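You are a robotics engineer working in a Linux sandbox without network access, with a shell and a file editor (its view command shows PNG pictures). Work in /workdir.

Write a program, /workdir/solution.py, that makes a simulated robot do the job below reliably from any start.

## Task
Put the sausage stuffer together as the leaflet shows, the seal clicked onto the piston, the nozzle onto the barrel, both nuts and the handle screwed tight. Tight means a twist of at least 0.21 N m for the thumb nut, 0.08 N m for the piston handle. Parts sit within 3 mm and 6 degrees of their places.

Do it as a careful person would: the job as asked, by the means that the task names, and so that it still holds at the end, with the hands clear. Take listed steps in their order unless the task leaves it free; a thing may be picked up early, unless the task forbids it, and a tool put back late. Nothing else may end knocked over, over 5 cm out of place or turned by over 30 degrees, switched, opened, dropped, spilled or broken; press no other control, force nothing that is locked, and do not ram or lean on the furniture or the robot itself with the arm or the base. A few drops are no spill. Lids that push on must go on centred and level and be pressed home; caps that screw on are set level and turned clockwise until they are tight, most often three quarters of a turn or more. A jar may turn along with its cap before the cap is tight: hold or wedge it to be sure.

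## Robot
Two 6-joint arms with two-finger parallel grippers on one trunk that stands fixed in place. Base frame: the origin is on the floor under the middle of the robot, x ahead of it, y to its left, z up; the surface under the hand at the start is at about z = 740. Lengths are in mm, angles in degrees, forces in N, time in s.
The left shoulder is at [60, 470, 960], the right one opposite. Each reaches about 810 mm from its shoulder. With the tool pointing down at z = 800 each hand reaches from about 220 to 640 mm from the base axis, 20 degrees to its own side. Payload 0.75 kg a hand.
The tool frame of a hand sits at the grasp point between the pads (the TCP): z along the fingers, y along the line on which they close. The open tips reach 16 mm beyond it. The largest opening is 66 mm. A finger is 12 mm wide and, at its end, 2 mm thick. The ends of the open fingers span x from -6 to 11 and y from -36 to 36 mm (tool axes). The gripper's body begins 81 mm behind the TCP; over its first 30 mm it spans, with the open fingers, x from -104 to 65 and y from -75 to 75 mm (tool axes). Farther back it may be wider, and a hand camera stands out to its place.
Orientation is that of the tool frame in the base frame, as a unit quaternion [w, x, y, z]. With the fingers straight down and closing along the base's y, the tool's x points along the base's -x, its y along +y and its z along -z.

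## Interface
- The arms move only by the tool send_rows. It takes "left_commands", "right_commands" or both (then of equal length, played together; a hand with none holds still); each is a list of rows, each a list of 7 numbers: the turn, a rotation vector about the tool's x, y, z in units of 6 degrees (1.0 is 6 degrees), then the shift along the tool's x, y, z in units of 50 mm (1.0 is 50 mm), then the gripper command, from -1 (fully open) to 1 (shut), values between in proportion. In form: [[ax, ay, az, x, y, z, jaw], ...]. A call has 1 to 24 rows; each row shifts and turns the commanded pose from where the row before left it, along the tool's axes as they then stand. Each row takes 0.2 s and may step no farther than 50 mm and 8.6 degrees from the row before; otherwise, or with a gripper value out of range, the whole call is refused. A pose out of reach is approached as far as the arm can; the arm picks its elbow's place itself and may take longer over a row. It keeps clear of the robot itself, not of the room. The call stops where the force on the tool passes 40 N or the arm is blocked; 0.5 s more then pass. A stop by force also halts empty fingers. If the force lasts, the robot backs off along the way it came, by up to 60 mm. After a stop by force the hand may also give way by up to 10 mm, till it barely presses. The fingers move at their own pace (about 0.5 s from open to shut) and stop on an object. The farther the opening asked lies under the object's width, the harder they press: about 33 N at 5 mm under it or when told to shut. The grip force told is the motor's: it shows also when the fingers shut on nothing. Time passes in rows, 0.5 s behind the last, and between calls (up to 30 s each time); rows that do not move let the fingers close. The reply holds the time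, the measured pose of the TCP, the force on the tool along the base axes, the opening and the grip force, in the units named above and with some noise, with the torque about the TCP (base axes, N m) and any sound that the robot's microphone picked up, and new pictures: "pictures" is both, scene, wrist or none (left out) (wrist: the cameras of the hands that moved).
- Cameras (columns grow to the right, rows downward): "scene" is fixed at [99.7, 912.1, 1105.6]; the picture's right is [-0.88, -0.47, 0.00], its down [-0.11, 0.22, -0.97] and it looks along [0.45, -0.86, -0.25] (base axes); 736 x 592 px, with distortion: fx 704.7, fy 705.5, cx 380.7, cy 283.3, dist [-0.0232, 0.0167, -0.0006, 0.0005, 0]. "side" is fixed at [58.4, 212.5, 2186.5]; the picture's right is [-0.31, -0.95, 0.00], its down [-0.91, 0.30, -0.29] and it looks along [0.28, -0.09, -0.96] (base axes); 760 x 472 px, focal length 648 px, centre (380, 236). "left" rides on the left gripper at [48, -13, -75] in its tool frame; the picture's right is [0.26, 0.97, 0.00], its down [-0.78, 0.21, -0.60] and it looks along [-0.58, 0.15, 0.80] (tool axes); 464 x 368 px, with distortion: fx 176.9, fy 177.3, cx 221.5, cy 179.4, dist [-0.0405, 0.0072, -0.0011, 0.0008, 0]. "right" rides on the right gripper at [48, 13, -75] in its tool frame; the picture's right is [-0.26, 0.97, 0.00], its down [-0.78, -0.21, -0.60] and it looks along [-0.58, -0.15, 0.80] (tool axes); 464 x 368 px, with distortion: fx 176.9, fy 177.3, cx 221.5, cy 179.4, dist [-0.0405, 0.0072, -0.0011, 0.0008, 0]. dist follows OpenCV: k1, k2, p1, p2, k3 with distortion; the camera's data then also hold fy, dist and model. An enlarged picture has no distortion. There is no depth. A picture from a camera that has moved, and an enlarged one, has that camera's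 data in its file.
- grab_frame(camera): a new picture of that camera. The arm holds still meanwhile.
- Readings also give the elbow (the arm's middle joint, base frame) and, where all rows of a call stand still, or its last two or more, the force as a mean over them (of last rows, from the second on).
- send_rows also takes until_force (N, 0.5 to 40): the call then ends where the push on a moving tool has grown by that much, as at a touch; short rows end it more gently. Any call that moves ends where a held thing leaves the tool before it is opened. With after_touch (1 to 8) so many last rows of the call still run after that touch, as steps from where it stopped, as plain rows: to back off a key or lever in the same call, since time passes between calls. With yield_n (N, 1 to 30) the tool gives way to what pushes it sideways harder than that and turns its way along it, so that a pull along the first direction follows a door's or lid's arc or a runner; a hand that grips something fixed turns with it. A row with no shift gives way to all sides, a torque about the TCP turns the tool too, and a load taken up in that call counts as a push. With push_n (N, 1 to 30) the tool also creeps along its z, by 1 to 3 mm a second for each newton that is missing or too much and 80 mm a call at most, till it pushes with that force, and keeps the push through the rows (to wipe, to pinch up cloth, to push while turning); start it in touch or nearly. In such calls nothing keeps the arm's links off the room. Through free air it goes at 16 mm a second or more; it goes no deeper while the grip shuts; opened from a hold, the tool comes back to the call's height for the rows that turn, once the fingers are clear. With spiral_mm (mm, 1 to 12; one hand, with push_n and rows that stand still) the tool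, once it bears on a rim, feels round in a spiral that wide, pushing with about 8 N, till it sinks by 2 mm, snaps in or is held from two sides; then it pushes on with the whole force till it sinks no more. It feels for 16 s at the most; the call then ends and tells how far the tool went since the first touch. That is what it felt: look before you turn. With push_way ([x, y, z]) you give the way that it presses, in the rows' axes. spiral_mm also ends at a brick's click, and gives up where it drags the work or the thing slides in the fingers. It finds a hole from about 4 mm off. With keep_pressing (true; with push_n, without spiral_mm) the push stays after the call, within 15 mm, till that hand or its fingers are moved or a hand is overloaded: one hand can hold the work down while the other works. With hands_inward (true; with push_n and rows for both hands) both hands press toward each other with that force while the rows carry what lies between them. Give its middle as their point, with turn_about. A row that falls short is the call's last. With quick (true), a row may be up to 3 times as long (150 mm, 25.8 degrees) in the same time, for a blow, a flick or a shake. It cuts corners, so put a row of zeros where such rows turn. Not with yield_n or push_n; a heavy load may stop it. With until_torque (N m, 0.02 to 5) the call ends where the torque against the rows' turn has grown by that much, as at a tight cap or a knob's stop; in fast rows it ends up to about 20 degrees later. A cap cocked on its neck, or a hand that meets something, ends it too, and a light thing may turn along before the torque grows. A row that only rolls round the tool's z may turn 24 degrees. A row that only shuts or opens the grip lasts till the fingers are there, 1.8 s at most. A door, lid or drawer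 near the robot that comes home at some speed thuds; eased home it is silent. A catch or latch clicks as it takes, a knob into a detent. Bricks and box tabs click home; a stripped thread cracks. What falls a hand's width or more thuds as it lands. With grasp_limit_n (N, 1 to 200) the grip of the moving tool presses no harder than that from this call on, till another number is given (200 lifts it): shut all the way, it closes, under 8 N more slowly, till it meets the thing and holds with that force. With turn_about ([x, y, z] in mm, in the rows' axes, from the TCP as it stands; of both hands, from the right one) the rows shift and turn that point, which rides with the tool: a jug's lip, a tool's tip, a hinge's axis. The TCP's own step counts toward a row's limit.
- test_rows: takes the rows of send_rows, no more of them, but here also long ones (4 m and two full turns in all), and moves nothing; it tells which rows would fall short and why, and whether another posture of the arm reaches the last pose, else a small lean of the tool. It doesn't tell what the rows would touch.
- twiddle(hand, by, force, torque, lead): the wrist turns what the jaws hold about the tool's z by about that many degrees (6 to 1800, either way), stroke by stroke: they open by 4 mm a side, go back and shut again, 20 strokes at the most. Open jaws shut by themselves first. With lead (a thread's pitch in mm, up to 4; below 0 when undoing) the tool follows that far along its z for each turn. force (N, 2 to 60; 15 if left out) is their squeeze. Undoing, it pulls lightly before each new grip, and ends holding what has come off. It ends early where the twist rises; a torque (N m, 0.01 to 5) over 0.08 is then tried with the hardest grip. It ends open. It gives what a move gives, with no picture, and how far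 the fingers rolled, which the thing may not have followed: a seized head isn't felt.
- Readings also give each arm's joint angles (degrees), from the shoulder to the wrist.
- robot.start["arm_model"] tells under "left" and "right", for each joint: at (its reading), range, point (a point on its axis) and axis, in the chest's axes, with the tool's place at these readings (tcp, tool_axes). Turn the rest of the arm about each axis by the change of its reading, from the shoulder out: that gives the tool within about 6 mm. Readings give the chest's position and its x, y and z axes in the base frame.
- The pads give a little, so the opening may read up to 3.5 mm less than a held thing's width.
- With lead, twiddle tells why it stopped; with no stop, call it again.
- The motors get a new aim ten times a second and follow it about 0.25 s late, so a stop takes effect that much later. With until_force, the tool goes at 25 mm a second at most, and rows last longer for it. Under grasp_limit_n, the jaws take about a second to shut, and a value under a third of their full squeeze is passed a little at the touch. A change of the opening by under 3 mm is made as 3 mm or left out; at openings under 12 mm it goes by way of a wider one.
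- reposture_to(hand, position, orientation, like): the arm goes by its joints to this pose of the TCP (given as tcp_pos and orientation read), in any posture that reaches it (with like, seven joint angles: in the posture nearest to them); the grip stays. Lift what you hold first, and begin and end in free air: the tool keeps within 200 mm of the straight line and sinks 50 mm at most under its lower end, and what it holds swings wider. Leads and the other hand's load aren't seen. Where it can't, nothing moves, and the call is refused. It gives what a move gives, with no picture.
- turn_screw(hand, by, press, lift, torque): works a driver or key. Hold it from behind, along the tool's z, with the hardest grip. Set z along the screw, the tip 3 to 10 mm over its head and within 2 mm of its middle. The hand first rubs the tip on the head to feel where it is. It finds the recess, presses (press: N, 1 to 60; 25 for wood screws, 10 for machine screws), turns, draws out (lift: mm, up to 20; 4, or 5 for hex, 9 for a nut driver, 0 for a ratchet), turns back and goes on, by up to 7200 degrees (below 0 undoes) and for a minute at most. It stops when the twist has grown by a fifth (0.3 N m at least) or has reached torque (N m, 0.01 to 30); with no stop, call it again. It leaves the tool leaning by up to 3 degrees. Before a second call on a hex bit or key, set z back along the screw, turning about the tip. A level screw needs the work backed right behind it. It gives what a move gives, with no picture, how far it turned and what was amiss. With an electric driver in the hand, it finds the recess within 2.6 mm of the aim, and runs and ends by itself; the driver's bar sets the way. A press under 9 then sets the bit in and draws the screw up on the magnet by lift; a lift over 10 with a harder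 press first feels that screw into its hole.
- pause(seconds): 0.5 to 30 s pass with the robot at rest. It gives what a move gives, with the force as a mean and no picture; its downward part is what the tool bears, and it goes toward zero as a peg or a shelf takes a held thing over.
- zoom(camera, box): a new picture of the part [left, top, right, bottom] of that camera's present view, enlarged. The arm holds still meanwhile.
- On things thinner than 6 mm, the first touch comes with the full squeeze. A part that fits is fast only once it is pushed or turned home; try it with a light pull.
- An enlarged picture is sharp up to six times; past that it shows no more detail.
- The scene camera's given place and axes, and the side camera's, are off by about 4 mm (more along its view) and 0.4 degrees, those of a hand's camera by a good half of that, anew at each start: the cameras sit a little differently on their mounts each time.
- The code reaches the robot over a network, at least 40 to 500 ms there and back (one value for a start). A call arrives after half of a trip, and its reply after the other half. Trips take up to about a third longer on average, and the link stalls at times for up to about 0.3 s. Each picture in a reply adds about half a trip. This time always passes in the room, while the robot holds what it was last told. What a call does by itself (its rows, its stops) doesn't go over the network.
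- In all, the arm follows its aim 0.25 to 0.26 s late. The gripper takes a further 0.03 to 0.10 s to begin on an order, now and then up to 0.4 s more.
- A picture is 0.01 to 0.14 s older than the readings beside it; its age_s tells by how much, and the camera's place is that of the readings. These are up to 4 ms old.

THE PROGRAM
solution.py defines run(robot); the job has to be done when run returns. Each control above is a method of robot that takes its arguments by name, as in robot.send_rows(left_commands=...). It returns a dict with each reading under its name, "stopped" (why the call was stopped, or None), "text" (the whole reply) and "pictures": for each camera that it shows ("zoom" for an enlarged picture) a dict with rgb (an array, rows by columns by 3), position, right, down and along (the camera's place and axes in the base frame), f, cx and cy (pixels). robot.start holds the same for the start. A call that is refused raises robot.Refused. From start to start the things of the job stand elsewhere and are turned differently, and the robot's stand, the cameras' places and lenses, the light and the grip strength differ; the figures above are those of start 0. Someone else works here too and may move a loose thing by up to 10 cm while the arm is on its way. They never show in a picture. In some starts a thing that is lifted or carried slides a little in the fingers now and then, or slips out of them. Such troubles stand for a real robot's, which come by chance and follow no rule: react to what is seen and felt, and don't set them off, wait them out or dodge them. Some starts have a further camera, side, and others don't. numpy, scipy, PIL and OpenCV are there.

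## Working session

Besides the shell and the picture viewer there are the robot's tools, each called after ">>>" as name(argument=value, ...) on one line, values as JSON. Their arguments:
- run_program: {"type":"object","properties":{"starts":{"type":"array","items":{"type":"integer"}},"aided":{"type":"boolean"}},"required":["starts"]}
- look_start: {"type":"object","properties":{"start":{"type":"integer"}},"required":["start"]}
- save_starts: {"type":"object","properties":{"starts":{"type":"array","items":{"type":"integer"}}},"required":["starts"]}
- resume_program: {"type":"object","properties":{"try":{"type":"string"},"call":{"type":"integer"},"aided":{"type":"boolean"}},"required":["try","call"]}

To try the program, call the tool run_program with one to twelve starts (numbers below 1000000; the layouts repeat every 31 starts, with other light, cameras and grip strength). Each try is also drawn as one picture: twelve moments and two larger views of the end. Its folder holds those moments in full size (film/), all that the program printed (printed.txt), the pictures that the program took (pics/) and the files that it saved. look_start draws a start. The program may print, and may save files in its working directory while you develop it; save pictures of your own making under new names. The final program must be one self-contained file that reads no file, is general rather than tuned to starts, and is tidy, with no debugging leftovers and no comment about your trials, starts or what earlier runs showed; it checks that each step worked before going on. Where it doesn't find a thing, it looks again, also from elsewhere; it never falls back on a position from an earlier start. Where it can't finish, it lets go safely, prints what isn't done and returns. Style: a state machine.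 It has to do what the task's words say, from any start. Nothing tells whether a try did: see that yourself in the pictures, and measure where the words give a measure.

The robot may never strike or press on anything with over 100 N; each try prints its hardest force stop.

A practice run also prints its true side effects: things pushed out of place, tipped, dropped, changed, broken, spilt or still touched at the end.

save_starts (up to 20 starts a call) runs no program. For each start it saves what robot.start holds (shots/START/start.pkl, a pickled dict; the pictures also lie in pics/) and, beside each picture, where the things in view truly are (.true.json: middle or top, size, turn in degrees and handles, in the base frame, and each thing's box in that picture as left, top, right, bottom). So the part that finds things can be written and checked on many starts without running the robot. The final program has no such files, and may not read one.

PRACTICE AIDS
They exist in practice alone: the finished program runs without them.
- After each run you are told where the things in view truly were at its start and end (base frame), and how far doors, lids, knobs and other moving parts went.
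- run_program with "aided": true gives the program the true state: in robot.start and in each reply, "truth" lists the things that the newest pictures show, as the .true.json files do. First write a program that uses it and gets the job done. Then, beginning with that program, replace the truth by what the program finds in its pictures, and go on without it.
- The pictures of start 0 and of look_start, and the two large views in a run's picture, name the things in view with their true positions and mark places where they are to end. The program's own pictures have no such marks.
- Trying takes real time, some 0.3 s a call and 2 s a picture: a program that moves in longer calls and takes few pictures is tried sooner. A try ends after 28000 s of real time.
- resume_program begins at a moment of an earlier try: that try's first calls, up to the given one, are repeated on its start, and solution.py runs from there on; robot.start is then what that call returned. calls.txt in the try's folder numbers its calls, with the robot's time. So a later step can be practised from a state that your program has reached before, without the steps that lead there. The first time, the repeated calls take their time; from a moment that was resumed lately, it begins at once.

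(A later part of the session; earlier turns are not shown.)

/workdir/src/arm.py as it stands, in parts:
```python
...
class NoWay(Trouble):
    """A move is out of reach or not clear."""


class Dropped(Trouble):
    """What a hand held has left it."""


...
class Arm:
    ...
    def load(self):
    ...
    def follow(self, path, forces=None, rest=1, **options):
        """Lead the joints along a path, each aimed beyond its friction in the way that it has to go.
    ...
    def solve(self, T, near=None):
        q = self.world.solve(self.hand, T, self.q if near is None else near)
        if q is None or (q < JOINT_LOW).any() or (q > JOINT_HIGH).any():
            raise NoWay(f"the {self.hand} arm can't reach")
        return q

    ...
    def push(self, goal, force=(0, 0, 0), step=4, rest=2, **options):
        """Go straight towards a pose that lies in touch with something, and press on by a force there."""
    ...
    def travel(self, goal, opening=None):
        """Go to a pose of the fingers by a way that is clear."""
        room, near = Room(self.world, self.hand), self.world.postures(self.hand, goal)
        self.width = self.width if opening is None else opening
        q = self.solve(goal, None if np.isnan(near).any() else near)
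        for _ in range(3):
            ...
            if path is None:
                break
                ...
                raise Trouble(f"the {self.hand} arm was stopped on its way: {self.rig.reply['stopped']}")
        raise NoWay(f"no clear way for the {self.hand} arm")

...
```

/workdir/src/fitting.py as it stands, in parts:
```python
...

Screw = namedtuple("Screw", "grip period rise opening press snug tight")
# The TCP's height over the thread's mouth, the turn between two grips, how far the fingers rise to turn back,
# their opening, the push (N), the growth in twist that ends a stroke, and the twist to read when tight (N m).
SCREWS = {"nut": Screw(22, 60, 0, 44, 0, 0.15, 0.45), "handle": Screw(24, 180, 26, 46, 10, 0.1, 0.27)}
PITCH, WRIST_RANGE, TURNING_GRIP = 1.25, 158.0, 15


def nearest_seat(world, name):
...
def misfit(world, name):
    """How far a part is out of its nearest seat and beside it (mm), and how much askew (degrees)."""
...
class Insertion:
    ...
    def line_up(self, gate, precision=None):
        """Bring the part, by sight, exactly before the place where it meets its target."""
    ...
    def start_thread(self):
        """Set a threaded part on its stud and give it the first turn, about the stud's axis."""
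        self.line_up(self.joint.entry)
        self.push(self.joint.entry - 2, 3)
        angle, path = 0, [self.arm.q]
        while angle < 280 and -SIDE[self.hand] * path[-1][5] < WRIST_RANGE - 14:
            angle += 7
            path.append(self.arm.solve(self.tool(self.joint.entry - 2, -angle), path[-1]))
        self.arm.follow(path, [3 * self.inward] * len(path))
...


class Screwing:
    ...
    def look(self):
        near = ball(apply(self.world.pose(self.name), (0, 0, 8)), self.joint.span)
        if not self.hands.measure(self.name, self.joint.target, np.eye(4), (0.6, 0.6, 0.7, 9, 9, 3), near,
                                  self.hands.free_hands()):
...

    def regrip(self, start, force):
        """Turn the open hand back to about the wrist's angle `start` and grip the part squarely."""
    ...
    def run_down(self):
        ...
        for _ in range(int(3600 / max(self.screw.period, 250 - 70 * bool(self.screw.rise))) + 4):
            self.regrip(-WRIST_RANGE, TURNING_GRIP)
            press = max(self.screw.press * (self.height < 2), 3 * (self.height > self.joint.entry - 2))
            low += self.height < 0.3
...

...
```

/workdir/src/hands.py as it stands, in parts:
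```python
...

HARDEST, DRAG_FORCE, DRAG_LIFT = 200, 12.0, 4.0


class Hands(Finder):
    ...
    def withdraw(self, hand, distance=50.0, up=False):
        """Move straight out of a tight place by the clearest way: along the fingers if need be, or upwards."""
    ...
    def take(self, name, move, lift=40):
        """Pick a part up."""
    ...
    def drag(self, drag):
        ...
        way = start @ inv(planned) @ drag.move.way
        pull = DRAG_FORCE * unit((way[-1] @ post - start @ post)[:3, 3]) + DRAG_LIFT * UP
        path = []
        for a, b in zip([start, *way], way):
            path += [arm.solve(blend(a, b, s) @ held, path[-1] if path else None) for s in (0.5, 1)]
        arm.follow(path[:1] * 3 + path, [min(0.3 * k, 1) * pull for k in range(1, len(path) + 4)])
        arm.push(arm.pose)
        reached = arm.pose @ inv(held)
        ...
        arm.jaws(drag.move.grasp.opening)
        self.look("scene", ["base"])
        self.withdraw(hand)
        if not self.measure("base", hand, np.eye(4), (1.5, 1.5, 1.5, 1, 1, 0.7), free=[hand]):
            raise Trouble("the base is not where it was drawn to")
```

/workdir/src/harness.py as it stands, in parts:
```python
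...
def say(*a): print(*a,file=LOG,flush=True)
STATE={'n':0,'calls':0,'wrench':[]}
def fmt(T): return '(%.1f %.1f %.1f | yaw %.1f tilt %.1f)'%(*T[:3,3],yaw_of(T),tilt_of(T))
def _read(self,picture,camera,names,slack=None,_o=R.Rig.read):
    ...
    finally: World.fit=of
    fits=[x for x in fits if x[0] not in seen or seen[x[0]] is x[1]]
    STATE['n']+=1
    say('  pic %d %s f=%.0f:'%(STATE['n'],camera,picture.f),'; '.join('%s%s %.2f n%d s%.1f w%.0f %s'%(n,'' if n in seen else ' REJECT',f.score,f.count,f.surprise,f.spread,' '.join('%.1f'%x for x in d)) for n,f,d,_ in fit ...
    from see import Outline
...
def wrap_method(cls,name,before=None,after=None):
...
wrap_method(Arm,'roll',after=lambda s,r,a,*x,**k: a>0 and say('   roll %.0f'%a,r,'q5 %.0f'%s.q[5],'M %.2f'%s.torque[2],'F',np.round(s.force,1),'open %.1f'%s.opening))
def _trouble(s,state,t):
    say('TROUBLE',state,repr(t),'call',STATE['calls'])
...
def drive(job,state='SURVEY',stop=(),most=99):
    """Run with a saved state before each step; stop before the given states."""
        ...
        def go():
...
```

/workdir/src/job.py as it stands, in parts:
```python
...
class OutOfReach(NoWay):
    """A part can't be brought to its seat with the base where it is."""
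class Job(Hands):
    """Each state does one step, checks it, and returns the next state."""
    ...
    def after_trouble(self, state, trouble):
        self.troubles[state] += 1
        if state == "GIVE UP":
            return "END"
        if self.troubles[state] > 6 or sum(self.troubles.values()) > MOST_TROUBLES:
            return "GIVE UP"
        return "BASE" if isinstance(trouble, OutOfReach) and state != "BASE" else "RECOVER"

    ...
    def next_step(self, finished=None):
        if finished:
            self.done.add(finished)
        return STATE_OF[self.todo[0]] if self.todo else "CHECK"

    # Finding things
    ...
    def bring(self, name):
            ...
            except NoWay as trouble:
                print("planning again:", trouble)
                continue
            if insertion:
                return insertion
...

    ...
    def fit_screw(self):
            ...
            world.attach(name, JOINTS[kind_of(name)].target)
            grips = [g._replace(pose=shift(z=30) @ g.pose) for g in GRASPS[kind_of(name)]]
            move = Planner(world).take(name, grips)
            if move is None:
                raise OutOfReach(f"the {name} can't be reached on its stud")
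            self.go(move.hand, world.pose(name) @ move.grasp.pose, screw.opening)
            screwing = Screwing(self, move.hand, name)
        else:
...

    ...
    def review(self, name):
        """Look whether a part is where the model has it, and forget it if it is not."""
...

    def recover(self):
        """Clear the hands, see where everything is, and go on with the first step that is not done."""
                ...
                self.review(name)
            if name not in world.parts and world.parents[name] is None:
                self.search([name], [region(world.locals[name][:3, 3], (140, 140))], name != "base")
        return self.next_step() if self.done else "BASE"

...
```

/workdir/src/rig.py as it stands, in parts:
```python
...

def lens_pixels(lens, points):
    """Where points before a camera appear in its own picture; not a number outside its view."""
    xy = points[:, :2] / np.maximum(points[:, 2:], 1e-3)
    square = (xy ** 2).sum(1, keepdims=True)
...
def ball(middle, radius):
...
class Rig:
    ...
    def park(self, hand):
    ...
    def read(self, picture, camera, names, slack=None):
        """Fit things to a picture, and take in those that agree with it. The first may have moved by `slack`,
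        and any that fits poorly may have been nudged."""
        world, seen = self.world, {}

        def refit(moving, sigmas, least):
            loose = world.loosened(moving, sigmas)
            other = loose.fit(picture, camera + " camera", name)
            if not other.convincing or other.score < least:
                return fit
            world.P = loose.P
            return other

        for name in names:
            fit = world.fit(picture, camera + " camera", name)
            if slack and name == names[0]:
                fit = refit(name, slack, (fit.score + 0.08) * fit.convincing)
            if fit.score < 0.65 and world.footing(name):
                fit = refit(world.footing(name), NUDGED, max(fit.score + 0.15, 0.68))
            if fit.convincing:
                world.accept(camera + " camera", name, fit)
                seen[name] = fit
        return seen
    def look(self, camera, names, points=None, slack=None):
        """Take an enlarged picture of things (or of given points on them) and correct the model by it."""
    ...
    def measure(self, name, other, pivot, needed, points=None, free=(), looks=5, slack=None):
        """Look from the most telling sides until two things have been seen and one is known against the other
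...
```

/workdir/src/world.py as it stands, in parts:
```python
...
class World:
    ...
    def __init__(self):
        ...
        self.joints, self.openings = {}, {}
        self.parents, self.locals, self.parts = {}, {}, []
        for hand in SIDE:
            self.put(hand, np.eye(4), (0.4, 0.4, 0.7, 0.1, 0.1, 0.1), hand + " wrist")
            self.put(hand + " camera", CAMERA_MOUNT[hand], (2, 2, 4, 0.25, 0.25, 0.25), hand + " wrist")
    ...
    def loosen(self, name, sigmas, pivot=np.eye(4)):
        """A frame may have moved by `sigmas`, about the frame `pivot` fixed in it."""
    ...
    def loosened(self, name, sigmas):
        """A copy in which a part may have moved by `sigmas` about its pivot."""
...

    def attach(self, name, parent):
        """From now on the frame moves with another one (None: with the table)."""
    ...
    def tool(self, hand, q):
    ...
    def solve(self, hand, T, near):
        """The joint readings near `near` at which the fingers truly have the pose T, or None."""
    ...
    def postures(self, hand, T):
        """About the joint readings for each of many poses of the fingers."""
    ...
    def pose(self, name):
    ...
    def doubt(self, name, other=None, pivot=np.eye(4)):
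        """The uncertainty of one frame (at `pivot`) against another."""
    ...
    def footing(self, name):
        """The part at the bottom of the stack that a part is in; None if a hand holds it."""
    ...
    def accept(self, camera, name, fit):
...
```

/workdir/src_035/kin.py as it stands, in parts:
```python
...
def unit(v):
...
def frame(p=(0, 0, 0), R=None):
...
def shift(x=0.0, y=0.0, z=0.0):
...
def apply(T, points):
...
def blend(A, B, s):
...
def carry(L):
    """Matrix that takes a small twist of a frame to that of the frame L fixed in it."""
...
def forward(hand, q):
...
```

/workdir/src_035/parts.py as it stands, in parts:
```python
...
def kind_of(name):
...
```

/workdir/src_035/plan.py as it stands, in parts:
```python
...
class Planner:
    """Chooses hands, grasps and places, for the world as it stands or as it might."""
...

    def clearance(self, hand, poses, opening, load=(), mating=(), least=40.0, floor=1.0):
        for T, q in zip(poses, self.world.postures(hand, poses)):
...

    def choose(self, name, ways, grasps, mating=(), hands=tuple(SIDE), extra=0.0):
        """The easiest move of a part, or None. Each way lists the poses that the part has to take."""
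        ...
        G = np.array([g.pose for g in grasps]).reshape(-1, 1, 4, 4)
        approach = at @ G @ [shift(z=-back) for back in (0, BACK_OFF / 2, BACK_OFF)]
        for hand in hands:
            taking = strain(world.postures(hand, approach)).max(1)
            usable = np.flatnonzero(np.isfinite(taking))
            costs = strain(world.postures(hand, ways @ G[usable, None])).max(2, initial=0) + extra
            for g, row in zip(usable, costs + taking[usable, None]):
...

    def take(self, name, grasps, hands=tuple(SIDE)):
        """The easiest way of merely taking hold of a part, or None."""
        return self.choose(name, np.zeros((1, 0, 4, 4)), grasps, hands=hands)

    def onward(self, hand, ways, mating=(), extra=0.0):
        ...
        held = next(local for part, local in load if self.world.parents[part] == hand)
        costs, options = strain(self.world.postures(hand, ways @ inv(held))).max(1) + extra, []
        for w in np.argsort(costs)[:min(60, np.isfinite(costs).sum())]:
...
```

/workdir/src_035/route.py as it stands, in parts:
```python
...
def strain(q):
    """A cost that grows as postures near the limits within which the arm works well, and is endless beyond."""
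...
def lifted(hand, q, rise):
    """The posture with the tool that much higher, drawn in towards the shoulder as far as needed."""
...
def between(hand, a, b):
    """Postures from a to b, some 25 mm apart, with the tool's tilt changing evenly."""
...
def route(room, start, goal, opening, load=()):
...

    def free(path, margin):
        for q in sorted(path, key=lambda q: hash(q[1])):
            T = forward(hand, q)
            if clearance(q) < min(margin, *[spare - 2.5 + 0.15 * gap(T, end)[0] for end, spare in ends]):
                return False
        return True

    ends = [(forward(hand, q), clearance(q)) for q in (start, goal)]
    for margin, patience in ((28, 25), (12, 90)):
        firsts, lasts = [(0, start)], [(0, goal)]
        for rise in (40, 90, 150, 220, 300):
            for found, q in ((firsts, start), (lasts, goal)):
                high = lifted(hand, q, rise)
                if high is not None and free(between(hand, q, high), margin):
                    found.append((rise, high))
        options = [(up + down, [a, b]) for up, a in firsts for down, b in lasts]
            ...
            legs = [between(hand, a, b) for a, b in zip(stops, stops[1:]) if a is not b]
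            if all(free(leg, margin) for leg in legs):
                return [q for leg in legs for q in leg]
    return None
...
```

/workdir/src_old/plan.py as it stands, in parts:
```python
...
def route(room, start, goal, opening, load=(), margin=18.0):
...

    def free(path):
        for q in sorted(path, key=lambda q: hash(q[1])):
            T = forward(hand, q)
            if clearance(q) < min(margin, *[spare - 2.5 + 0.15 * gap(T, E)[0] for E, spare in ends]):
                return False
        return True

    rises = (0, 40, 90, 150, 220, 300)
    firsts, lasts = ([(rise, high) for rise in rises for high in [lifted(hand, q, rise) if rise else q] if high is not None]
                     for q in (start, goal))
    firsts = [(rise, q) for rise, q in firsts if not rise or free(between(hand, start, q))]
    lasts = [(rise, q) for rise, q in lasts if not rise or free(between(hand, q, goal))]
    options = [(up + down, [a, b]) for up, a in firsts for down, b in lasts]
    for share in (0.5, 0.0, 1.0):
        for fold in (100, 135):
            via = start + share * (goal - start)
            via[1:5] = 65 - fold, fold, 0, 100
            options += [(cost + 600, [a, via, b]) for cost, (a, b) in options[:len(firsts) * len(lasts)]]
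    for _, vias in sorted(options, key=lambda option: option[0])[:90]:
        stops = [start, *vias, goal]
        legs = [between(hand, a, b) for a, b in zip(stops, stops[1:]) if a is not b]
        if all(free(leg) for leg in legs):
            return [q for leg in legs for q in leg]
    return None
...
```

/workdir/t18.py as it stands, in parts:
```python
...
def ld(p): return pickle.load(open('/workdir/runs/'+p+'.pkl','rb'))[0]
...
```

```bash
cd /workdir && cat t18.py m.sh; cat src/dev.py | head -70; cat solution.py
```

```text
import sys; sys.path.insert(0,'/workdir/src')
import os; os.makedirs('/tmp/off',exist_ok=True); os.chdir('/tmp/off')
from harness import *
def why(room,q,opening,load=()):
    T=room.world.tool(room.hand,q); f=FINGER_POINTS+[0,opening/2,0]; j=chain(room.hand,q)[1]
    out=[]
    sets=[('fing',apply(T,np.r_[f,f*[1,-1,1]]),0),('body',apply(T,BODY_POINTS[room.hand]),2),('arm',np.r_[np.linspace(j[2],j[3],9),np.linspace(j[3],apply(T,(0,0,-150)),3)],40)]+[(n,apply(T@l,PART_POINTS[kind_of(n)]),0) for n,l in load]
    for n,p,m in sets:
        d=room.distances(p).min(1)-m+1000*np.isin(room.names,[a for a,_ in load]); out.append('%s:%s %.0f'%(n,room.names[d.argmin()],d.min()))
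    return ' '.join(out)
def show(job,hand,goal,opening=None):
    W=job.world; a=job.arms[hand]; room=Room(W,hand); q=W.solve(hand,goal,W.postures(hand,goal)); opening=max(opening or 0,a.opening)
    print(hand,fmt(a.pose),np.round(a.q),why(room,a.q,opening,a.load)); print(' ->',fmt(goal),np.round(q),why(room,q,opening,a.load))
    for r in (40,90,150):
        for q0 in (a.q,q):
            h=lifted(hand,q0,r); print('  lift',r,None if h is None else (np.round(h),np.round([room.clearance(x,opening,a.load) for x in between(hand,q0,h)])))
    print('route',route(room,a.q,q,opening,a.load) is not None)
def ld(p): return pickle.load(open('/workdir/runs/'+p+'.pkl','rb'))[0]
home=lambda hand: tool_frame((310, 420 * SIDE[hand], 1070), 180 - 12 * SIDE[hand])
if __name__=='__main__':
    j=ld('038_start2/state_68'); m=Planner(j.world).direct('barrel'); show(j,'left',j.world.pose('barrel')@m.grasp.pose@shift(z=-110),26)
    j=ld('038_start2/state_158'); m=Planner(j.world).direct('seal'); show(j,'right',j.world.pose('seal')@m.grasp.pose@shift(z=-110),26);show(j,'right',j.world.pose('seal')@m.grasp.pose@shift(z=-45),26)
    j=ld('038_start4/state_51'); show(j,'right',home('right'))
    j=ld('038_start4/state_232'); P=Planner(j.world); w=P.onward('left',P.ways_in('nozzle'),['base','barrel']); show(j,'left',w[0]@inv(j.world.locals['nozzle']))
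#!/bin/bash
# m.sh rundir cols width pic...
d=$1; c=$2; w=$3; shift 3; fs=""
for n in "$@"; do fs="$fs $(printf "%s/ov/%03d.jpg" $d $n)"; done
python3 /workdir/mont.py $c $w 1 $fs
import pickle,time
from kin import *
def pose(r,h):
    q=r[h+'_orientation']; return frame(r[h+'_tcp_pos'],Rotation.from_quat([q[1],q[2],q[3],q[0]]).as_matrix())
def joints(r,h): return np.delete(r[h+'_joint angles'],2)
class A0:
    def __init__(s,robot,h):
        s.r=robot;s.h=h;s.cmd=pose(robot.start,h);s.last=robot.start;s.jaw=-1;s.log=[]
        s.band=np.array([.2,.6,.6,.3,.3,.5])
    @property
    def T(s): return pose(s.last,s.h)
    @property
    def q(s): return inverse(s.h,s.T,joints(s.last,s.h))
    def send(s,Ts,**k):
        for i in range(0,len(Ts),24):
            rows=[]
            for T in Ts[i:i+24]:
                D=inv(s.cmd)@T; rows.append(list(rotvec(D)/6)+list(D[:3,3]/50)+[s.jaw]); s.cmd=T
            s.last=s.r.send_rows(**{s.h+'_commands':rows},**k)
            s.log.append((s.cmd,{a:b for a,b in s.last.items() if a!='pictures'}))
            if s.last['stopped']: print('STOP',s.last['stopped']); break
        return s.last
    def line(s,T,step=40,still=0,**k):
        d,a=gap(s.cmd,T); n=int(max(d/step,a/8))+1
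        return s.send([blend(s.cmd,T,(i+1)/n) for i in range(n)]+[T]*still,**k)
    def settle(s,T,n=4,show=False):
        qs=inverse(s.h,T,s.q)
        for i in range(n):
            q=s.q; c=inverse(s.h,s.cmd,q); e=qs-q; lag=c-q
            if show: print('   ',np.round(s.T[:3,3]-T[:3,3],1),np.round(e,2),np.round(lag,2))
            if gap(s.T,T)[0]<.3 and gap(s.T,T)[1]<.3: break
            tol=np.array([.02,.03,.04,.1,.07,.2])
            new=c.copy()
            for j in range(6):
                if abs(e[j])<tol[j]: continue
                sg=np.sign(e[j])
                new[j]=qs[j]+sg*max(sg*lag[j],.7*s.band[j])
            s.send([forward(s.h,new)]*2)
        if show: print('  =',np.round(s.T[:3,3]-T[:3,3],1),np.round(qs-s.q,2))
def truth(r): 
    d={}
    for t in r.get('truth',[]): d.setdefault(t['name'],[]).append(t)
    return d
def cam_of(p): return frame(p['position'],np.array([p['right'],p['down'],p['along']]).T)
import json
def loadpic(f):
    p=json.load(open(f[:-4]+'.json')); p['rgb']=cv2.imread(f)[:,:,::-1].copy(); return p
def overlay(pic,items,screens=(),s=2,gain=.75):
    from see import Outline
    im=cv2.resize((255*(pic.rgb[:,:,::-1]/255.)**gain).astype(np.uint8),None,fx=s,fy=s,interpolation=cv2.INTER_CUBIC)
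    for group,T in items:
        o=Outline(pic,group,T,screens,spacing=5)
        if not len(o.points): continue
        uv,n,J=o.project(T); off,w,_=o.match(T,.7)
        for p,a,b in zip(uv,off,w):
            cv2.circle(im,tuple(int(x) for x in ((p+.5)*s-.5)*16),14,(0,255,0) if abs(a)<1 and b>.3 else (255,128,0),-1,cv2.LINE_AA,4)
    return im
NAME={'stuffer base':'base','stuffer barrel':'barrel','sausage nozzle':'nozzle','stuffer piston':'piston','piston seal':'seal','guide bridge':'bridge','thumb nut':'nut','piston handle':'handle','parts tray':'tray'}
def true_pose(t):
    n=NAME.get(t['name']); c=t['centre']; z=t['foot_top_z'][0]; y=t['yaw']
    if n in('base','bridge','tray'): return frame((c[0],c[1],z))@rz(y-90)
    if n=='barrel': return frame((c[0],c[1],z))@rz(y-90)@shift(-17)
    if n=='nozzle': return frame(c)@rz(y-90)@shift(-50)
    if n in('nut','piston'): y+=30
    return frame((c[0],c[1],z))@rz(y)
np.set_printoptions(suppress=True,linewidth=170,precision=2)
import sys; sys.path.insert(0,'/workdir/src')
from harness import *
def run(robot):
    job=Job(robot); drive(job,most=2)
```

```bash
cd /workdir && cp -r src src_038 && python3 - <<'EOF'
import re
def sub(f,a,b,n=1):
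    p='src/'+f+'.py'; s=open(p).read(); assert s.count(a)>=1,(f,a); open(p,'w').write(s.replace(a,b,n))
# 1 route
sub('route','''    def free(path, margin):
        for q in sorted(path, key=lambda q: hash(q[1])):
            T = forward(hand, q)
            if clearance(q) < min(margin, *[spare - 2.5 + 0.15 * gap(T, end)[0] for end, spare in ends]):
                return False
        return True

    ends = [(forward(hand, q), clearance(q)) for q in (start, goal)]
    for margin, patience in ((28, 25), (12, 90)):
        firsts, lasts = [(0, start)], [(0, goal)]
        for rise in (40, 90, 150, 220, 300):
            for found, q in ((firsts, start), (lasts, goal)):
                high = lifted(hand, q, rise)
                if high is not None and free(between(hand, q, high), margin):
''','''    def free(path):
        """Near a tight start or goal less room will do."""
        for q in sorted(path, key=lambda q: hash(q[1])):
            T = forward(hand, q)
            if clearance(q) < min(margin, *[spare - 2.5 + max(0.15 * (gap(T, end)[0] - alongside), -1)
                                            for end, spare in ends]):
                return False
        return True

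    def paced(path):
        """The path with shorter steps where it is tight."""
        return [a + (b - a) * share for a, b in zip([start, *path], path)
                for share in ((0.5, 1) if min(clearance(a), clearance(b)) < 15 else (1,))]

    ends = [(forward(hand, q), clearance(q)) for q in (start, goal)]
    for margin, alongside, patience in ((28, 0, 25), (12, 0, 90), (10, 100, 90)):
        firsts, lasts = [(0, start)], [(0, goal)]
        for rise in (40, 90, 150, 220, 300):
            for found, q in ((firsts, start), (lasts, goal)):
                high = lifted(hand, q, rise)
                if high is not None and free(between(hand, q, high)):
''')
sub('route','''            if all(free(leg, margin) for leg in legs):
                return [q for leg in legs for q in leg]''','''            if all(free(leg) for leg in legs):
                return paced([q for leg in legs for q in leg])''')
# 2 dead ends
sub('world','''        self.parents, self.locals, self.parts = {}, {}, []
''','''        self.parents, self.locals, self.parts = {}, {}, []
        self.dead_ends = []
''')
sub('arm','''    """A move is out of reach or not clear."""
''','''    """A move is out of reach or not clear."""

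    def __init__(self, why, *dead_ends):
        super().__init__(why)
        self.dead_ends = dead_ends
''')
sub('arm','''raise NoWay(f"the {self.hand} arm can't reach")''','''raise NoWay(f"the {self.hand} arm can't reach", (self.hand, T))''')
sub('arm','''raise NoWay(f"no clear way for the {self.hand} arm")''','''raise NoWay(f"no clear way for the {self.hand} arm", (self.hand, goal))''')
sub('plan','''    def clearance(self, hand, poses, opening, load=(), mating=(), least=40.0, floor=1.0):''','''    def effort(self, hand, poses):
        """The strain of poses of a hand, and more for those like one that it has lately failed to get to."""
        cost = strain(self.world.postures(hand, poses))
        for T in [T for failed, T in self.world.dead_ends if failed == hand]:
            off = poses - T
            cost = cost + 5 * ((np.linalg.norm(off[..., :3, 3], axis=-1) < 150)
                               & (np.linalg.norm(off[..., :3, :3], axis=(-1, -2)) < 0.55))
        return cost

    def clearance(self, hand, poses, opening, load=(), mating=(), least=40.0, floor=1.0):''')
sub('plan','''def choose(self, name, ways, grasps, mating=(), hands=tuple(SIDE), extra=0.0):''','''def choose(self, name, ways, grasps, mating=(), hands=tuple(SIDE), extra=0.0, back_off=BACK_OFF):''')
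sub('plan','''for back in (0, BACK_OFF / 2, BACK_OFF)]''','''for back in (0, back_off / 2, back_off)]''')
sub('plan','''taking = strain(world.postures(hand, approach)).max(1)''','''taking = self.effort(hand, approach).max(1)''')
sub('plan','''costs = strain(world.postures(hand, ways @ G[usable, None])).max(2, initial=0) + extra''','''costs = self.effort(hand, ways @ G[usable, None]).max(2, initial=0) + extra''')
sub('plan','''    def take(self, name, grasps, hands=tuple(SIDE)):
        """The easiest way of merely taking hold of a part, or None."""
        return self.choose(name, np.zeros((1, 0, 4, 4)), grasps, hands=hands)''','''    def take(self, name, grasps, hands=tuple(SIDE), back_off=BACK_OFF):
        """The easiest way of merely taking hold of a part, or None."""
        return self.choose(name, np.zeros((1, 0, 4, 4)), grasps, hands=hands, back_off=back_off)''')
sub('plan','''costs, options = strain(self.world.postures(hand, ways @ inv(held))).max(1) + extra, []''','''costs, options = self.effort(hand, ways @ inv(held)).max(1) + extra, []''')
# 3 drag
sub('hands','''HARDEST, DRAG_FORCE, DRAG_LIFT = 200, 12.0, 4.0
''','''HARDEST = 200
# The pull on a post that moves the base, across and along the line of the posts, and the lift that eases it (N).
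DRAG_FORCES, DRAG_LIFT = np.array([9.0, 15.0, 1.0]), 6.0
''')
sub('hands','''        pull = DRAG_FORCE * unit((way[-1] @ post - start @ post)[:3, 3]) + DRAG_LIFT * UP
        path = []
        for a, b in zip([start, *way], way):
            path += [arm.solve(blend(a, b, s) @ held, path[-1] if path else None) for s in (0.5, 1)]
        arm.follow(path[:1] * 3 + path, [min(0.3 * k, 1) * pull for k in range(1, len(path) + 4)])
''','''        course, path, pulls = (way[-1] @ post - start @ post)[:3, 3], [], []
        for a, b in zip([start, *way], way):
            path += [arm.solve(blend(a, b, s) @ held, path[-1] if path else None) for s in (0.5, 1)]
            pulls += [b[:3, :3] @ (DRAG_FORCES * unit(DRAG_FORCES * (course @ b[:3, :3]))) + DRAG_LIFT * UP] * 2
        arm.follow(path[:1] * 3 + path, [share * pulls[0] for share in (0.3, 0.6, 0.9)] + pulls)
''')
sub('hands','''        self.look("scene", ["base"])
        self.withdraw(hand)
''','''        self.look("scene", ["base"])
        self.withdraw(hand, 65)
''')
# 4 spin
sub('world','''    def attach(self, name, parent):''','''    def spun(self, name, angle):
        """A copy in which a part has turned about its axis, without what is on it."""
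        other, slot, A = self.loosened(name, EXACT), self.slots[name], carry(rz(angle))
        other.locals = {part: rz(-angle) @ T if self.parents[part] == name else T for part, T in self.locals.items()}
        other.locals[name] = self.locals[name] @ rz(angle)
        other.P[slot] = A @ other.P[slot]
        other.P[:, slot] = other.P[:, slot] @ A.T
        other.loosen(name, (0.5, 0.5, 0.2, 0.1, 0.1, 6))
        return other

    def attach(self, name, parent):''')
sub('rig','''        and any that fits poorly may have been nudged."""
        world, seen = self.world, {}

        def refit(moving, sigmas, least):
            loose = world.loosened(moving, sigmas)
            other = loose.fit(picture, camera + " camera", name)
            if not other.convincing or other.score < least:
                return fit
            world.P = loose.P
            return other

        for name in names:
            fit = world.fit(picture, camera + " camera", name)
            if slack and name == names[0]:
                fit = refit(name, slack, (fit.score + 0.08) * fit.convincing)
            if fit.score < 0.65 and world.footing(name):
                fit = refit(world.footing(name), NUDGED, max(fit.score + 0.15, 0.68))
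            if fit.convincing:
                world.accept(camera + " camera", name, fit)
''','''        and any that fits poorly may have been turned or nudged."""
        world, eye, seen = self.world, camera + " camera", {}

        def refit(worlds, least):
            better, other = max(((other.fit(picture, eye, name), other) for other in worlds),
                                key=lambda pair: pair[0].score * pair[0].convincing)
            if not better.convincing or better.score < least:
                return fit
            world.P, world.locals = other.P, other.locals
            return better

        for name in names:
            fit, (poor, spins) = world.fit(picture, eye, name), SPINS.get(kind_of(name), (-1, ()))
            if slack and name == names[0]:
                fit = refit([world.loosened(name, slack)], (fit.score + 0.08) * fit.convincing)
            if fit.count and fit.score < poor and (name == "piston" or world.footing(name) == "base"):
                fit = refit([world.spun(name, angle) for angle in spins], max(fit.score + 0.15, 0.6))
            if fit.count and fit.score < 0.65 and world.footing(name):
                fit = refit([world.loosened(world.footing(name), NUDGED)], max(fit.score + 0.15, 0.68))
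            if fit.convincing:
                world.accept(eye, name, fit)
''')
sub('rig','''

def lens_pixels''','''# For parts that may have turned about their axis unseen: the score under which that is tried, and the turns.
SPINS = {"piston": (0.72, (15, 30, 45)), "nut": (0.55, (20, 40)), "handle": (0.55, range(15, 180, 15))}


def lens_pixels''')
# 5 handle
sub('fitting','''Screw = namedtuple("Screw", "grip period rise opening press snug tight")
# The TCP's height over the thread's mouth, the turn between two grips, how far the fingers rise to turn back,
# their opening, the push (N), the growth in twist that ends a stroke, and the twist to read when tight (N m).
SCREWS = {"nut": Screw(22, 60, 0, 44, 0, 0.15, 0.45), "handle": Screw(24, 180, 26, 46, 10, 0.1, 0.27)}
PITCH, WRIST_RANGE, TURNING_GRIP = 1.25, 158.0, 15
''','''Screw = namedtuple("Screw", "landmark caught grip period rise opening squeeze press snug tight")
# The part that it is seen against, the height at which its thread has caught, the TCP's height over the thread's
# mouth, the turn between two grips, how far the fingers rise to turn back, their opening, their squeeze and push (N),
# the growth in twist that ends a stroke, and the twist to read when tight, the wrist's friction included (N m).
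SCREWS = {"nut": Screw("base", 6, 22, 60, 0, 44, 15, 0, 0.15, 0.45),
          "handle": Screw("bridge", 3.5, 24, 180, 26, 46, HARDEST, 10, 0.1, 0.24)}
PITCH, WRIST_RANGE = 1.25, 158.0
''')
sub('fitting','''        self.line_up(self.joint.entry)
        self.push(self.joint.entry - 2, 3)
        angle, path = 0, [self.arm.q]''','''        caught = SCREWS[kind_of(self.name)].caught
        self.line_up(self.joint.entry)
        self.push(caught, 3)
        angle, path = 0, [self.arm.q]''')
sub('fitting','''self.tool(self.joint.entry - 2, -angle)''','''self.tool(caught, -angle)''')
sub('fitting','''        near = ball(apply(self.world.pose(self.name), (0, 0, 8)), self.joint.span)
        if not self.hands.measure(self.name, self.joint.target, np.eye(4), (0.6, 0.6, 0.7, 9, 9, 3), near,''','''        near = ball(self.world.pose(self.name)[:3, 3], self.joint.span + 8)
        if not self.hands.measure(self.name, self.screw.landmark, np.eye(4), (0.6, 0.6, 0.7, 9, 9, 3), near,''')
sub('fitting','''self.regrip(-WRIST_RANGE, TURNING_GRIP)''','''self.regrip(-WRIST_RANGE, self.screw.squeeze)''')
sub('fitting','''3 * (self.height > self.joint.entry - 2))''','''3 * (self.height > self.screw.caught))''')
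sub('job','''            grips = [g._replace(pose=shift(z=30) @ g.pose) for g in GRASPS[kind_of(name)]]
            move = Planner(world).take(name, grips)
            if move is None:
                raise OutOfReach(f"the {name} can't be reached on its stud")
            self.go(move.hand, world.pose(name) @ move.grasp.pose, screw.opening)
''','''            move = Planner(world).take(name, GRASPS[kind_of(name)], back_off=HOVER)
            if move is None:
                raise OutOfReach(f"the {name} can't be reached on its stud")
            self.park(OTHER[move.hand])
            self.go(move.hand, world.pose(name) @ move.grasp.pose @ shift(z=-26), screw.opening)
''')
sub('job','''                print("planning again:", trouble)
                continue
''','''                self.shun(trouble)
                continue
''')
sub('job','''        if finished:
            self.done.add(finished)
''','''        if finished:
            self.done.add(finished)
            self.world.dead_ends = []
''')
sub('job','''    @property
    def todo(self):''','''    def shun(self, no_way):
        """Have later plans avoid what could not be done."""
        print("planning again:", no_way)
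        self.world.dead_ends += no_way.dead_ends

    @property
    def todo(self):''')
sub('job','''        if state == "GIVE UP":
            return "END"
''','''        if state == "GIVE UP":
            return "END"
        if isinstance(trouble, NoWay):
            self.shun(trouble)
''')
sub('job','''            if name not in world.parts and world.parents[name] is None:
''','''            if name not in world.parts and world.parents[name] is None and not self.find_in_seat(name):
''')
sub('job','''    def recover(self):''','''    def find_in_seat(self, name):
        """Look whether a part that was lost near its seat has come to lie in it or over it."""
        world, joint = self.world, JOINTS.get(kind_of(name))
        if joint is None or joint.target not in world.parts or joint.target not in (*self.done, "base", "piston"):
            return False
        (out, beside, _), last = misfit(world, name), world.locals[name]
        if beside < 25 and -30 < out < joint.entry + 60:
            half = np.clip(out, 4, joint.entry) / 2
            world.put(name, frame((half - 9 * (name == "seal")) * joint.out) @ nearest_seat(world, name),
                      np.r_[1 + 0.7 * half * joint.out, 1.5, 1.5, 1.5], joint.target)
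            self.review(name)
        if name not in world.parts:
            world.locals[name] = last
        return name in world.parts

    def recover(self):''')
sub('harness','''def _trouble(s,state,t):''','''wrap_method(Job,'shun',before=lambda s,t: say(' SHUN',t,[(h,fmt(T)) for h,T in t.dead_ends],' > '.join(f.name for f in traceback.extract_tb(t.__traceback__) if f.name!='w'),'call',STATE['calls']))
def _trouble(s,state,t):''')
sub('harness','''    fits=[x for x in fits if x[0] not in seen or seen[x[0]] is x[1]]
''','''    tries=Counter(x[0] for x in fits)
    fits=[max([x for x in fits if x[0]==n],key=lambda x:(seen.get(n) is x[1],x[1].score)) for n in tries]
''')
sub('harness','''(n,'' if n in seen else ' REJECT',f.score''','''(n+'*'*(tries[n]>2),'' if n in seen else ' REJECT',f.score''')
EOF
python3 - <<'EOF'
import sys; sys.path.insert(0,'/workdir')
exec(open('/workdir/t18.py').read().replace("def ld(p): return pickle.load(open('/workdir/runs/'+p+'.pkl','rb'))[0]","def ld(p):\n    j=pickle.load(open('/workdir/runs/'+p+'.pkl','rb'))[0]; j.world.dead_ends=[]; return j"))
EOF
```

```text
left (342.4 23.8 856.8 | yaw -96.9 tilt 130.4) [ 45.  30. 103.  73.  39.  68.] fing:base 9 body:base 39 arm:base 82
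 -> (428.9 407.7 950.7 | yaw 133.8 tilt 165.0) [  5.  -1. 113.   9.  56. -48.] fing:barrel 78 body:clutter 101 arm:clutter 161
  lift 40 (array([ 45.,  25., 102.,  67.,  41.,  76.]), array([9., 8.]))
  lift 40 (array([  5.,  -3., 108.,   9.,  64., -46.]), array([38., 38.]))
  lift 90 (array([ 45.,  20., 100.,  59.,  45.,  87.]), array([ 9.,  9., 13., 24.]))
  lift 90 (array([  5.,  -5., 101.,   8.,  73., -45.]), array([38., 38., 38., 38.]))
  lift 150 (array([45., 15., 94., 51., 50., 98.]), array([ 8., 12., 24., 38., 38.]))
  lift 150 (array([  5.,  -5.,  89.,   8.,  85., -43.]), array([38., 38., 38., 38., 38., 38., 38.]))
route True
right (308.8 -420.3 1074.1 | yaw -167.4 tilt 179.2) [ 10. -20. 108.   5.  91.   4.] fing:piston 151 body:robot 176 arm:robot 216
 -> (446.4 -375.7 843.3 | yaw 112.3 tilt 135.7) [-6. 33. 98. 45. 77. 50.] fing:piston 3 body:piston -4 arm:clutter 39
  lift 40 (array([ 10., -19., 100.,   5.,  99.,   5.]), array([38., 38., 38.]))
  lift 40 (array([-6., 28., 97., 44., 81., 54.]), array([-4.,  1.]))
  lift 90 (array([ 10., -17.,  88.,   5., 108.,   6.]), array([38., 38., 38., 38., 38., 38.]))
  lift 90 (array([-6., 24., 94., 44., 86., 59.]), array([-3.,  4.,  8., 21.]))
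  lift 150 (array([ 10., -12.,  71.,   5., 120.,   7.]), array([38., 38., 38., 38., 38., 38., 38., 38., 38., 38.]))
  lift 150 (array([-6., 19., 88., 44., 94., 66.]), array([-4., 10., 22., 32., 38.]))
route True
right (308.8 -420.3 1074.1 | yaw -167.4 tilt 179.2) [ 10. -20. 108.   5.  91.   4.] fing:piston 151 body:robot 176 arm:robot 216
 -> (429.5 -333.6 796.7 | yaw 112.3 tilt 135.7) [ -0.  37. 103.  50.  68.  47.] fing:seal 25 body:piston 6 arm:piston 23
  lift 40 (array([ 10., -19., 100.,   5.,  99.,   5.]), array([38., 38., 38.]))
  lift 40 (array([ -0.,  31., 103.,  48.,  71.,  51.]), array([6., 6.]))
  lift 90 (array([ 10., -17.,  88.,   5., 108.,   6.]), array([38., 38., 38., 38., 38., 38.]))
  lift 90 (array([ -0.,  25., 101.,  47.,  76.,  56.]), array([ 5.,  5.,  5., 17.]))
  lift 150 (array([ 10., -12.,  71.,   5., 120.,   7.]), array([38., 38., 38., 38., 38., 38., 38., 38., 38., 38.]))
  lift 150 (array([-0., 19., 98., 45., 83., 63.]), array([ 4.,  3.,  7., 21., 38., 38.]))
route True
right (424.9 -60.4 854.3 | yaw -45.4 tilt 128.7) [ 63.  60.  44. -48.  97. -65.] fing:base 8 body:base 38 arm:base 83
 -> (310.0 -420.0 1070.0 | yaw -168.0 tilt 180.0) [ 11. -18. 107.   1.  94.  -0.] fing:robot 167 body:robot 175 arm:robot 218
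  lift 40 (array([ 63.,  57.,  43., -48., 100., -69.]), array([8., 8.]))
  lift 40 (array([ 11., -18.,  99.,   1., 101.,  -0.]), array([38., 38., 38.]))
  lift 90 (array([ 63.,  55.,  37., -49., 105., -75.]), array([ 5., 22.]))
  lift 90 (array([ 11., -15.,  87.,   1., 111.,  -0.]), array([38., 38., 38., 38., 38., 38.]))
  lift 150 (array([ 64.,  47.,  41., -50., 108., -78.]), array([ 8., 11., 21., 38., 38.]))
  lift 150 None
route True
left (248.3 -78.3 898.4 | yaw -154.4 tilt 179.2) [71. 53. 37.  0. 89. 96.] fing:robot 70 body:base 101 arm:barrel 164 nozzle:barrel 50
 -> (247.3 -77.2 785.8 | yaw -154.4 tilt 179.2) [71. 58. 48.  0. 73. 96.] fing:handle 12 body:barrel 14 arm:barrel 78 nozzle:robot 8
  lift 40 (array([71., 45., 44.,  0., 90., 96.]), array([38., 38., 38.]))
  lift 40 (array([71., 55., 47.,  0., 78., 96.]), array([9., 9.]))
  lift 90 (array([71., 39., 45.,  0., 95., 96.]), array([38., 38., 38., 38., 38.]))
  lift 90 (array([71., 53., 42.,  0., 85., 96.]), array([ 9., 11., 31.]))
  lift 150 (array([ 71.,  36.,  39.,   0., 104.,  96.]), array([38., 38., 38., 38., 38., 38.]))
  lift 150 (array([71., 45., 45.,  0., 90., 96.]), array([ 8., 10., 30., 38., 38.]))
route True
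```

```bash
cd /workdir && python3 - <<'EOF'
def sub(f,a,b,n=1):
    p='src/'+f+'.py'; s=open(p).read(); assert s.count(a)>=1,(f,a); open(p,'w').write(s.replace(a,b,n))
sub('job','''        if joint is None or joint.target not in world.parts or joint.target not in (*self.done, "base", "piston"):
            return False
''','''        if joint is None or joint.target not in world.parts:
            return False
''')
sub('job','''            half = np.clip(out, 4, joint.entry) / 2
            world.put(name, frame((half - 9 * (name == "seal")) * joint.out) @ nearest_seat(world, name),
                      np.r_[1 + 0.7 * half * joint.out, 1.5, 1.5, 1.5], joint.target)
''','''            low, high = (-9, 3) if name == "seal" else (0, np.clip(out, 4, joint.entry))
            world.put(name, frame((low + high) / 2 * joint.out) @ nearest_seat(world, name),
                      np.r_[1 + (high - low) / 3 * joint.out, 1.5, 1.5, 1.5], joint.target)
''')
sub('fitting','''self.joint.span + 8)''','''1.3 * self.joint.span)''')
sub('fitting','''(0.6, 0.6, 0.7, 9, 9, 3), near''','''(0.8, 0.8, 0.7, 9, 9, 3), near''')
EOF
cat > solution.py <<'EOF'
import sys; sys.path.insert(0,'/workdir/src')
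from harness import *
def run(robot):
    job=Job(robot); drive(job,most=5)
EOF
python3 - <<'EOF'
import sys; sys.path.insert(0,'/workdir/src')
import os; os.makedirs('/tmp/off',exist_ok=True); os.chdir('/tmp/off')
from harness import *
import time
def ld(p):
    j=pickle.load(open('/workdir/runs/'+p+'.pkl','rb'))[0]; j.world.dead_ends=[]; return j
j=ld('038_start1/state_738'); W=j.world
m=Planner(W).take('handle',GRASPS['handle'],back_off=HOVER); print(m and (m.hand,m.cost))
o=W.spun('piston',30); print(fmt(W.pose('handle')),fmt(o.pose('handle')),fmt(W.pose('piston')),fmt(o.pose('piston')),W.doubt('piston','base'),o.doubt('piston','base'))
W.dead_ends=[(m.hand,W.pose('handle')@m.grasp.pose)]
m=Planner(W).take('handle',GRASPS['handle'],back_off=HOVER); print(m and (m.hand,m.cost))
for h in SIDE:
  for g in GRASPS['handle'][::2]: print(h,W.postures(h,W.pose('handle')@g.pose),strain(W.postures(h,W.pose('handle')@g.pose)),strain(W.postures(h,W.pose('handle')@g.pose@shift(z=-26))))
EOF
```

```text
('right', np.float64(0.7769573180902181))
(382.7 -34.4 938.5 | yaw 112.1 tilt 0.2) (382.7 -34.4 938.5 | yaw 112.1 tilt 0.2) (382.6 -32.5 763.7 | yaw 43.1 tilt 0.1) (382.6 -32.5 763.7 | yaw 73.1 tilt 0.1) [0.22 0.26 0.22 0.08 0.07 0.23] [0.59 0.53 0.3  0.12 0.13 6.  ]
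('right', np.float64(1.554783203913002))
left [57.04   nan   nan   nan   nan   nan] inf inf
left [57.04   nan   nan   nan   nan   nan] inf inf
right [ 54.46  42.52  43.58  -2.47  94.46 122.92] 1.0642982568093053 2.0784611380317966
right [ 54.46  42.52  43.58  -2.47  94.46 -57.08] 0.286501764170422 1.3006127087692212
```

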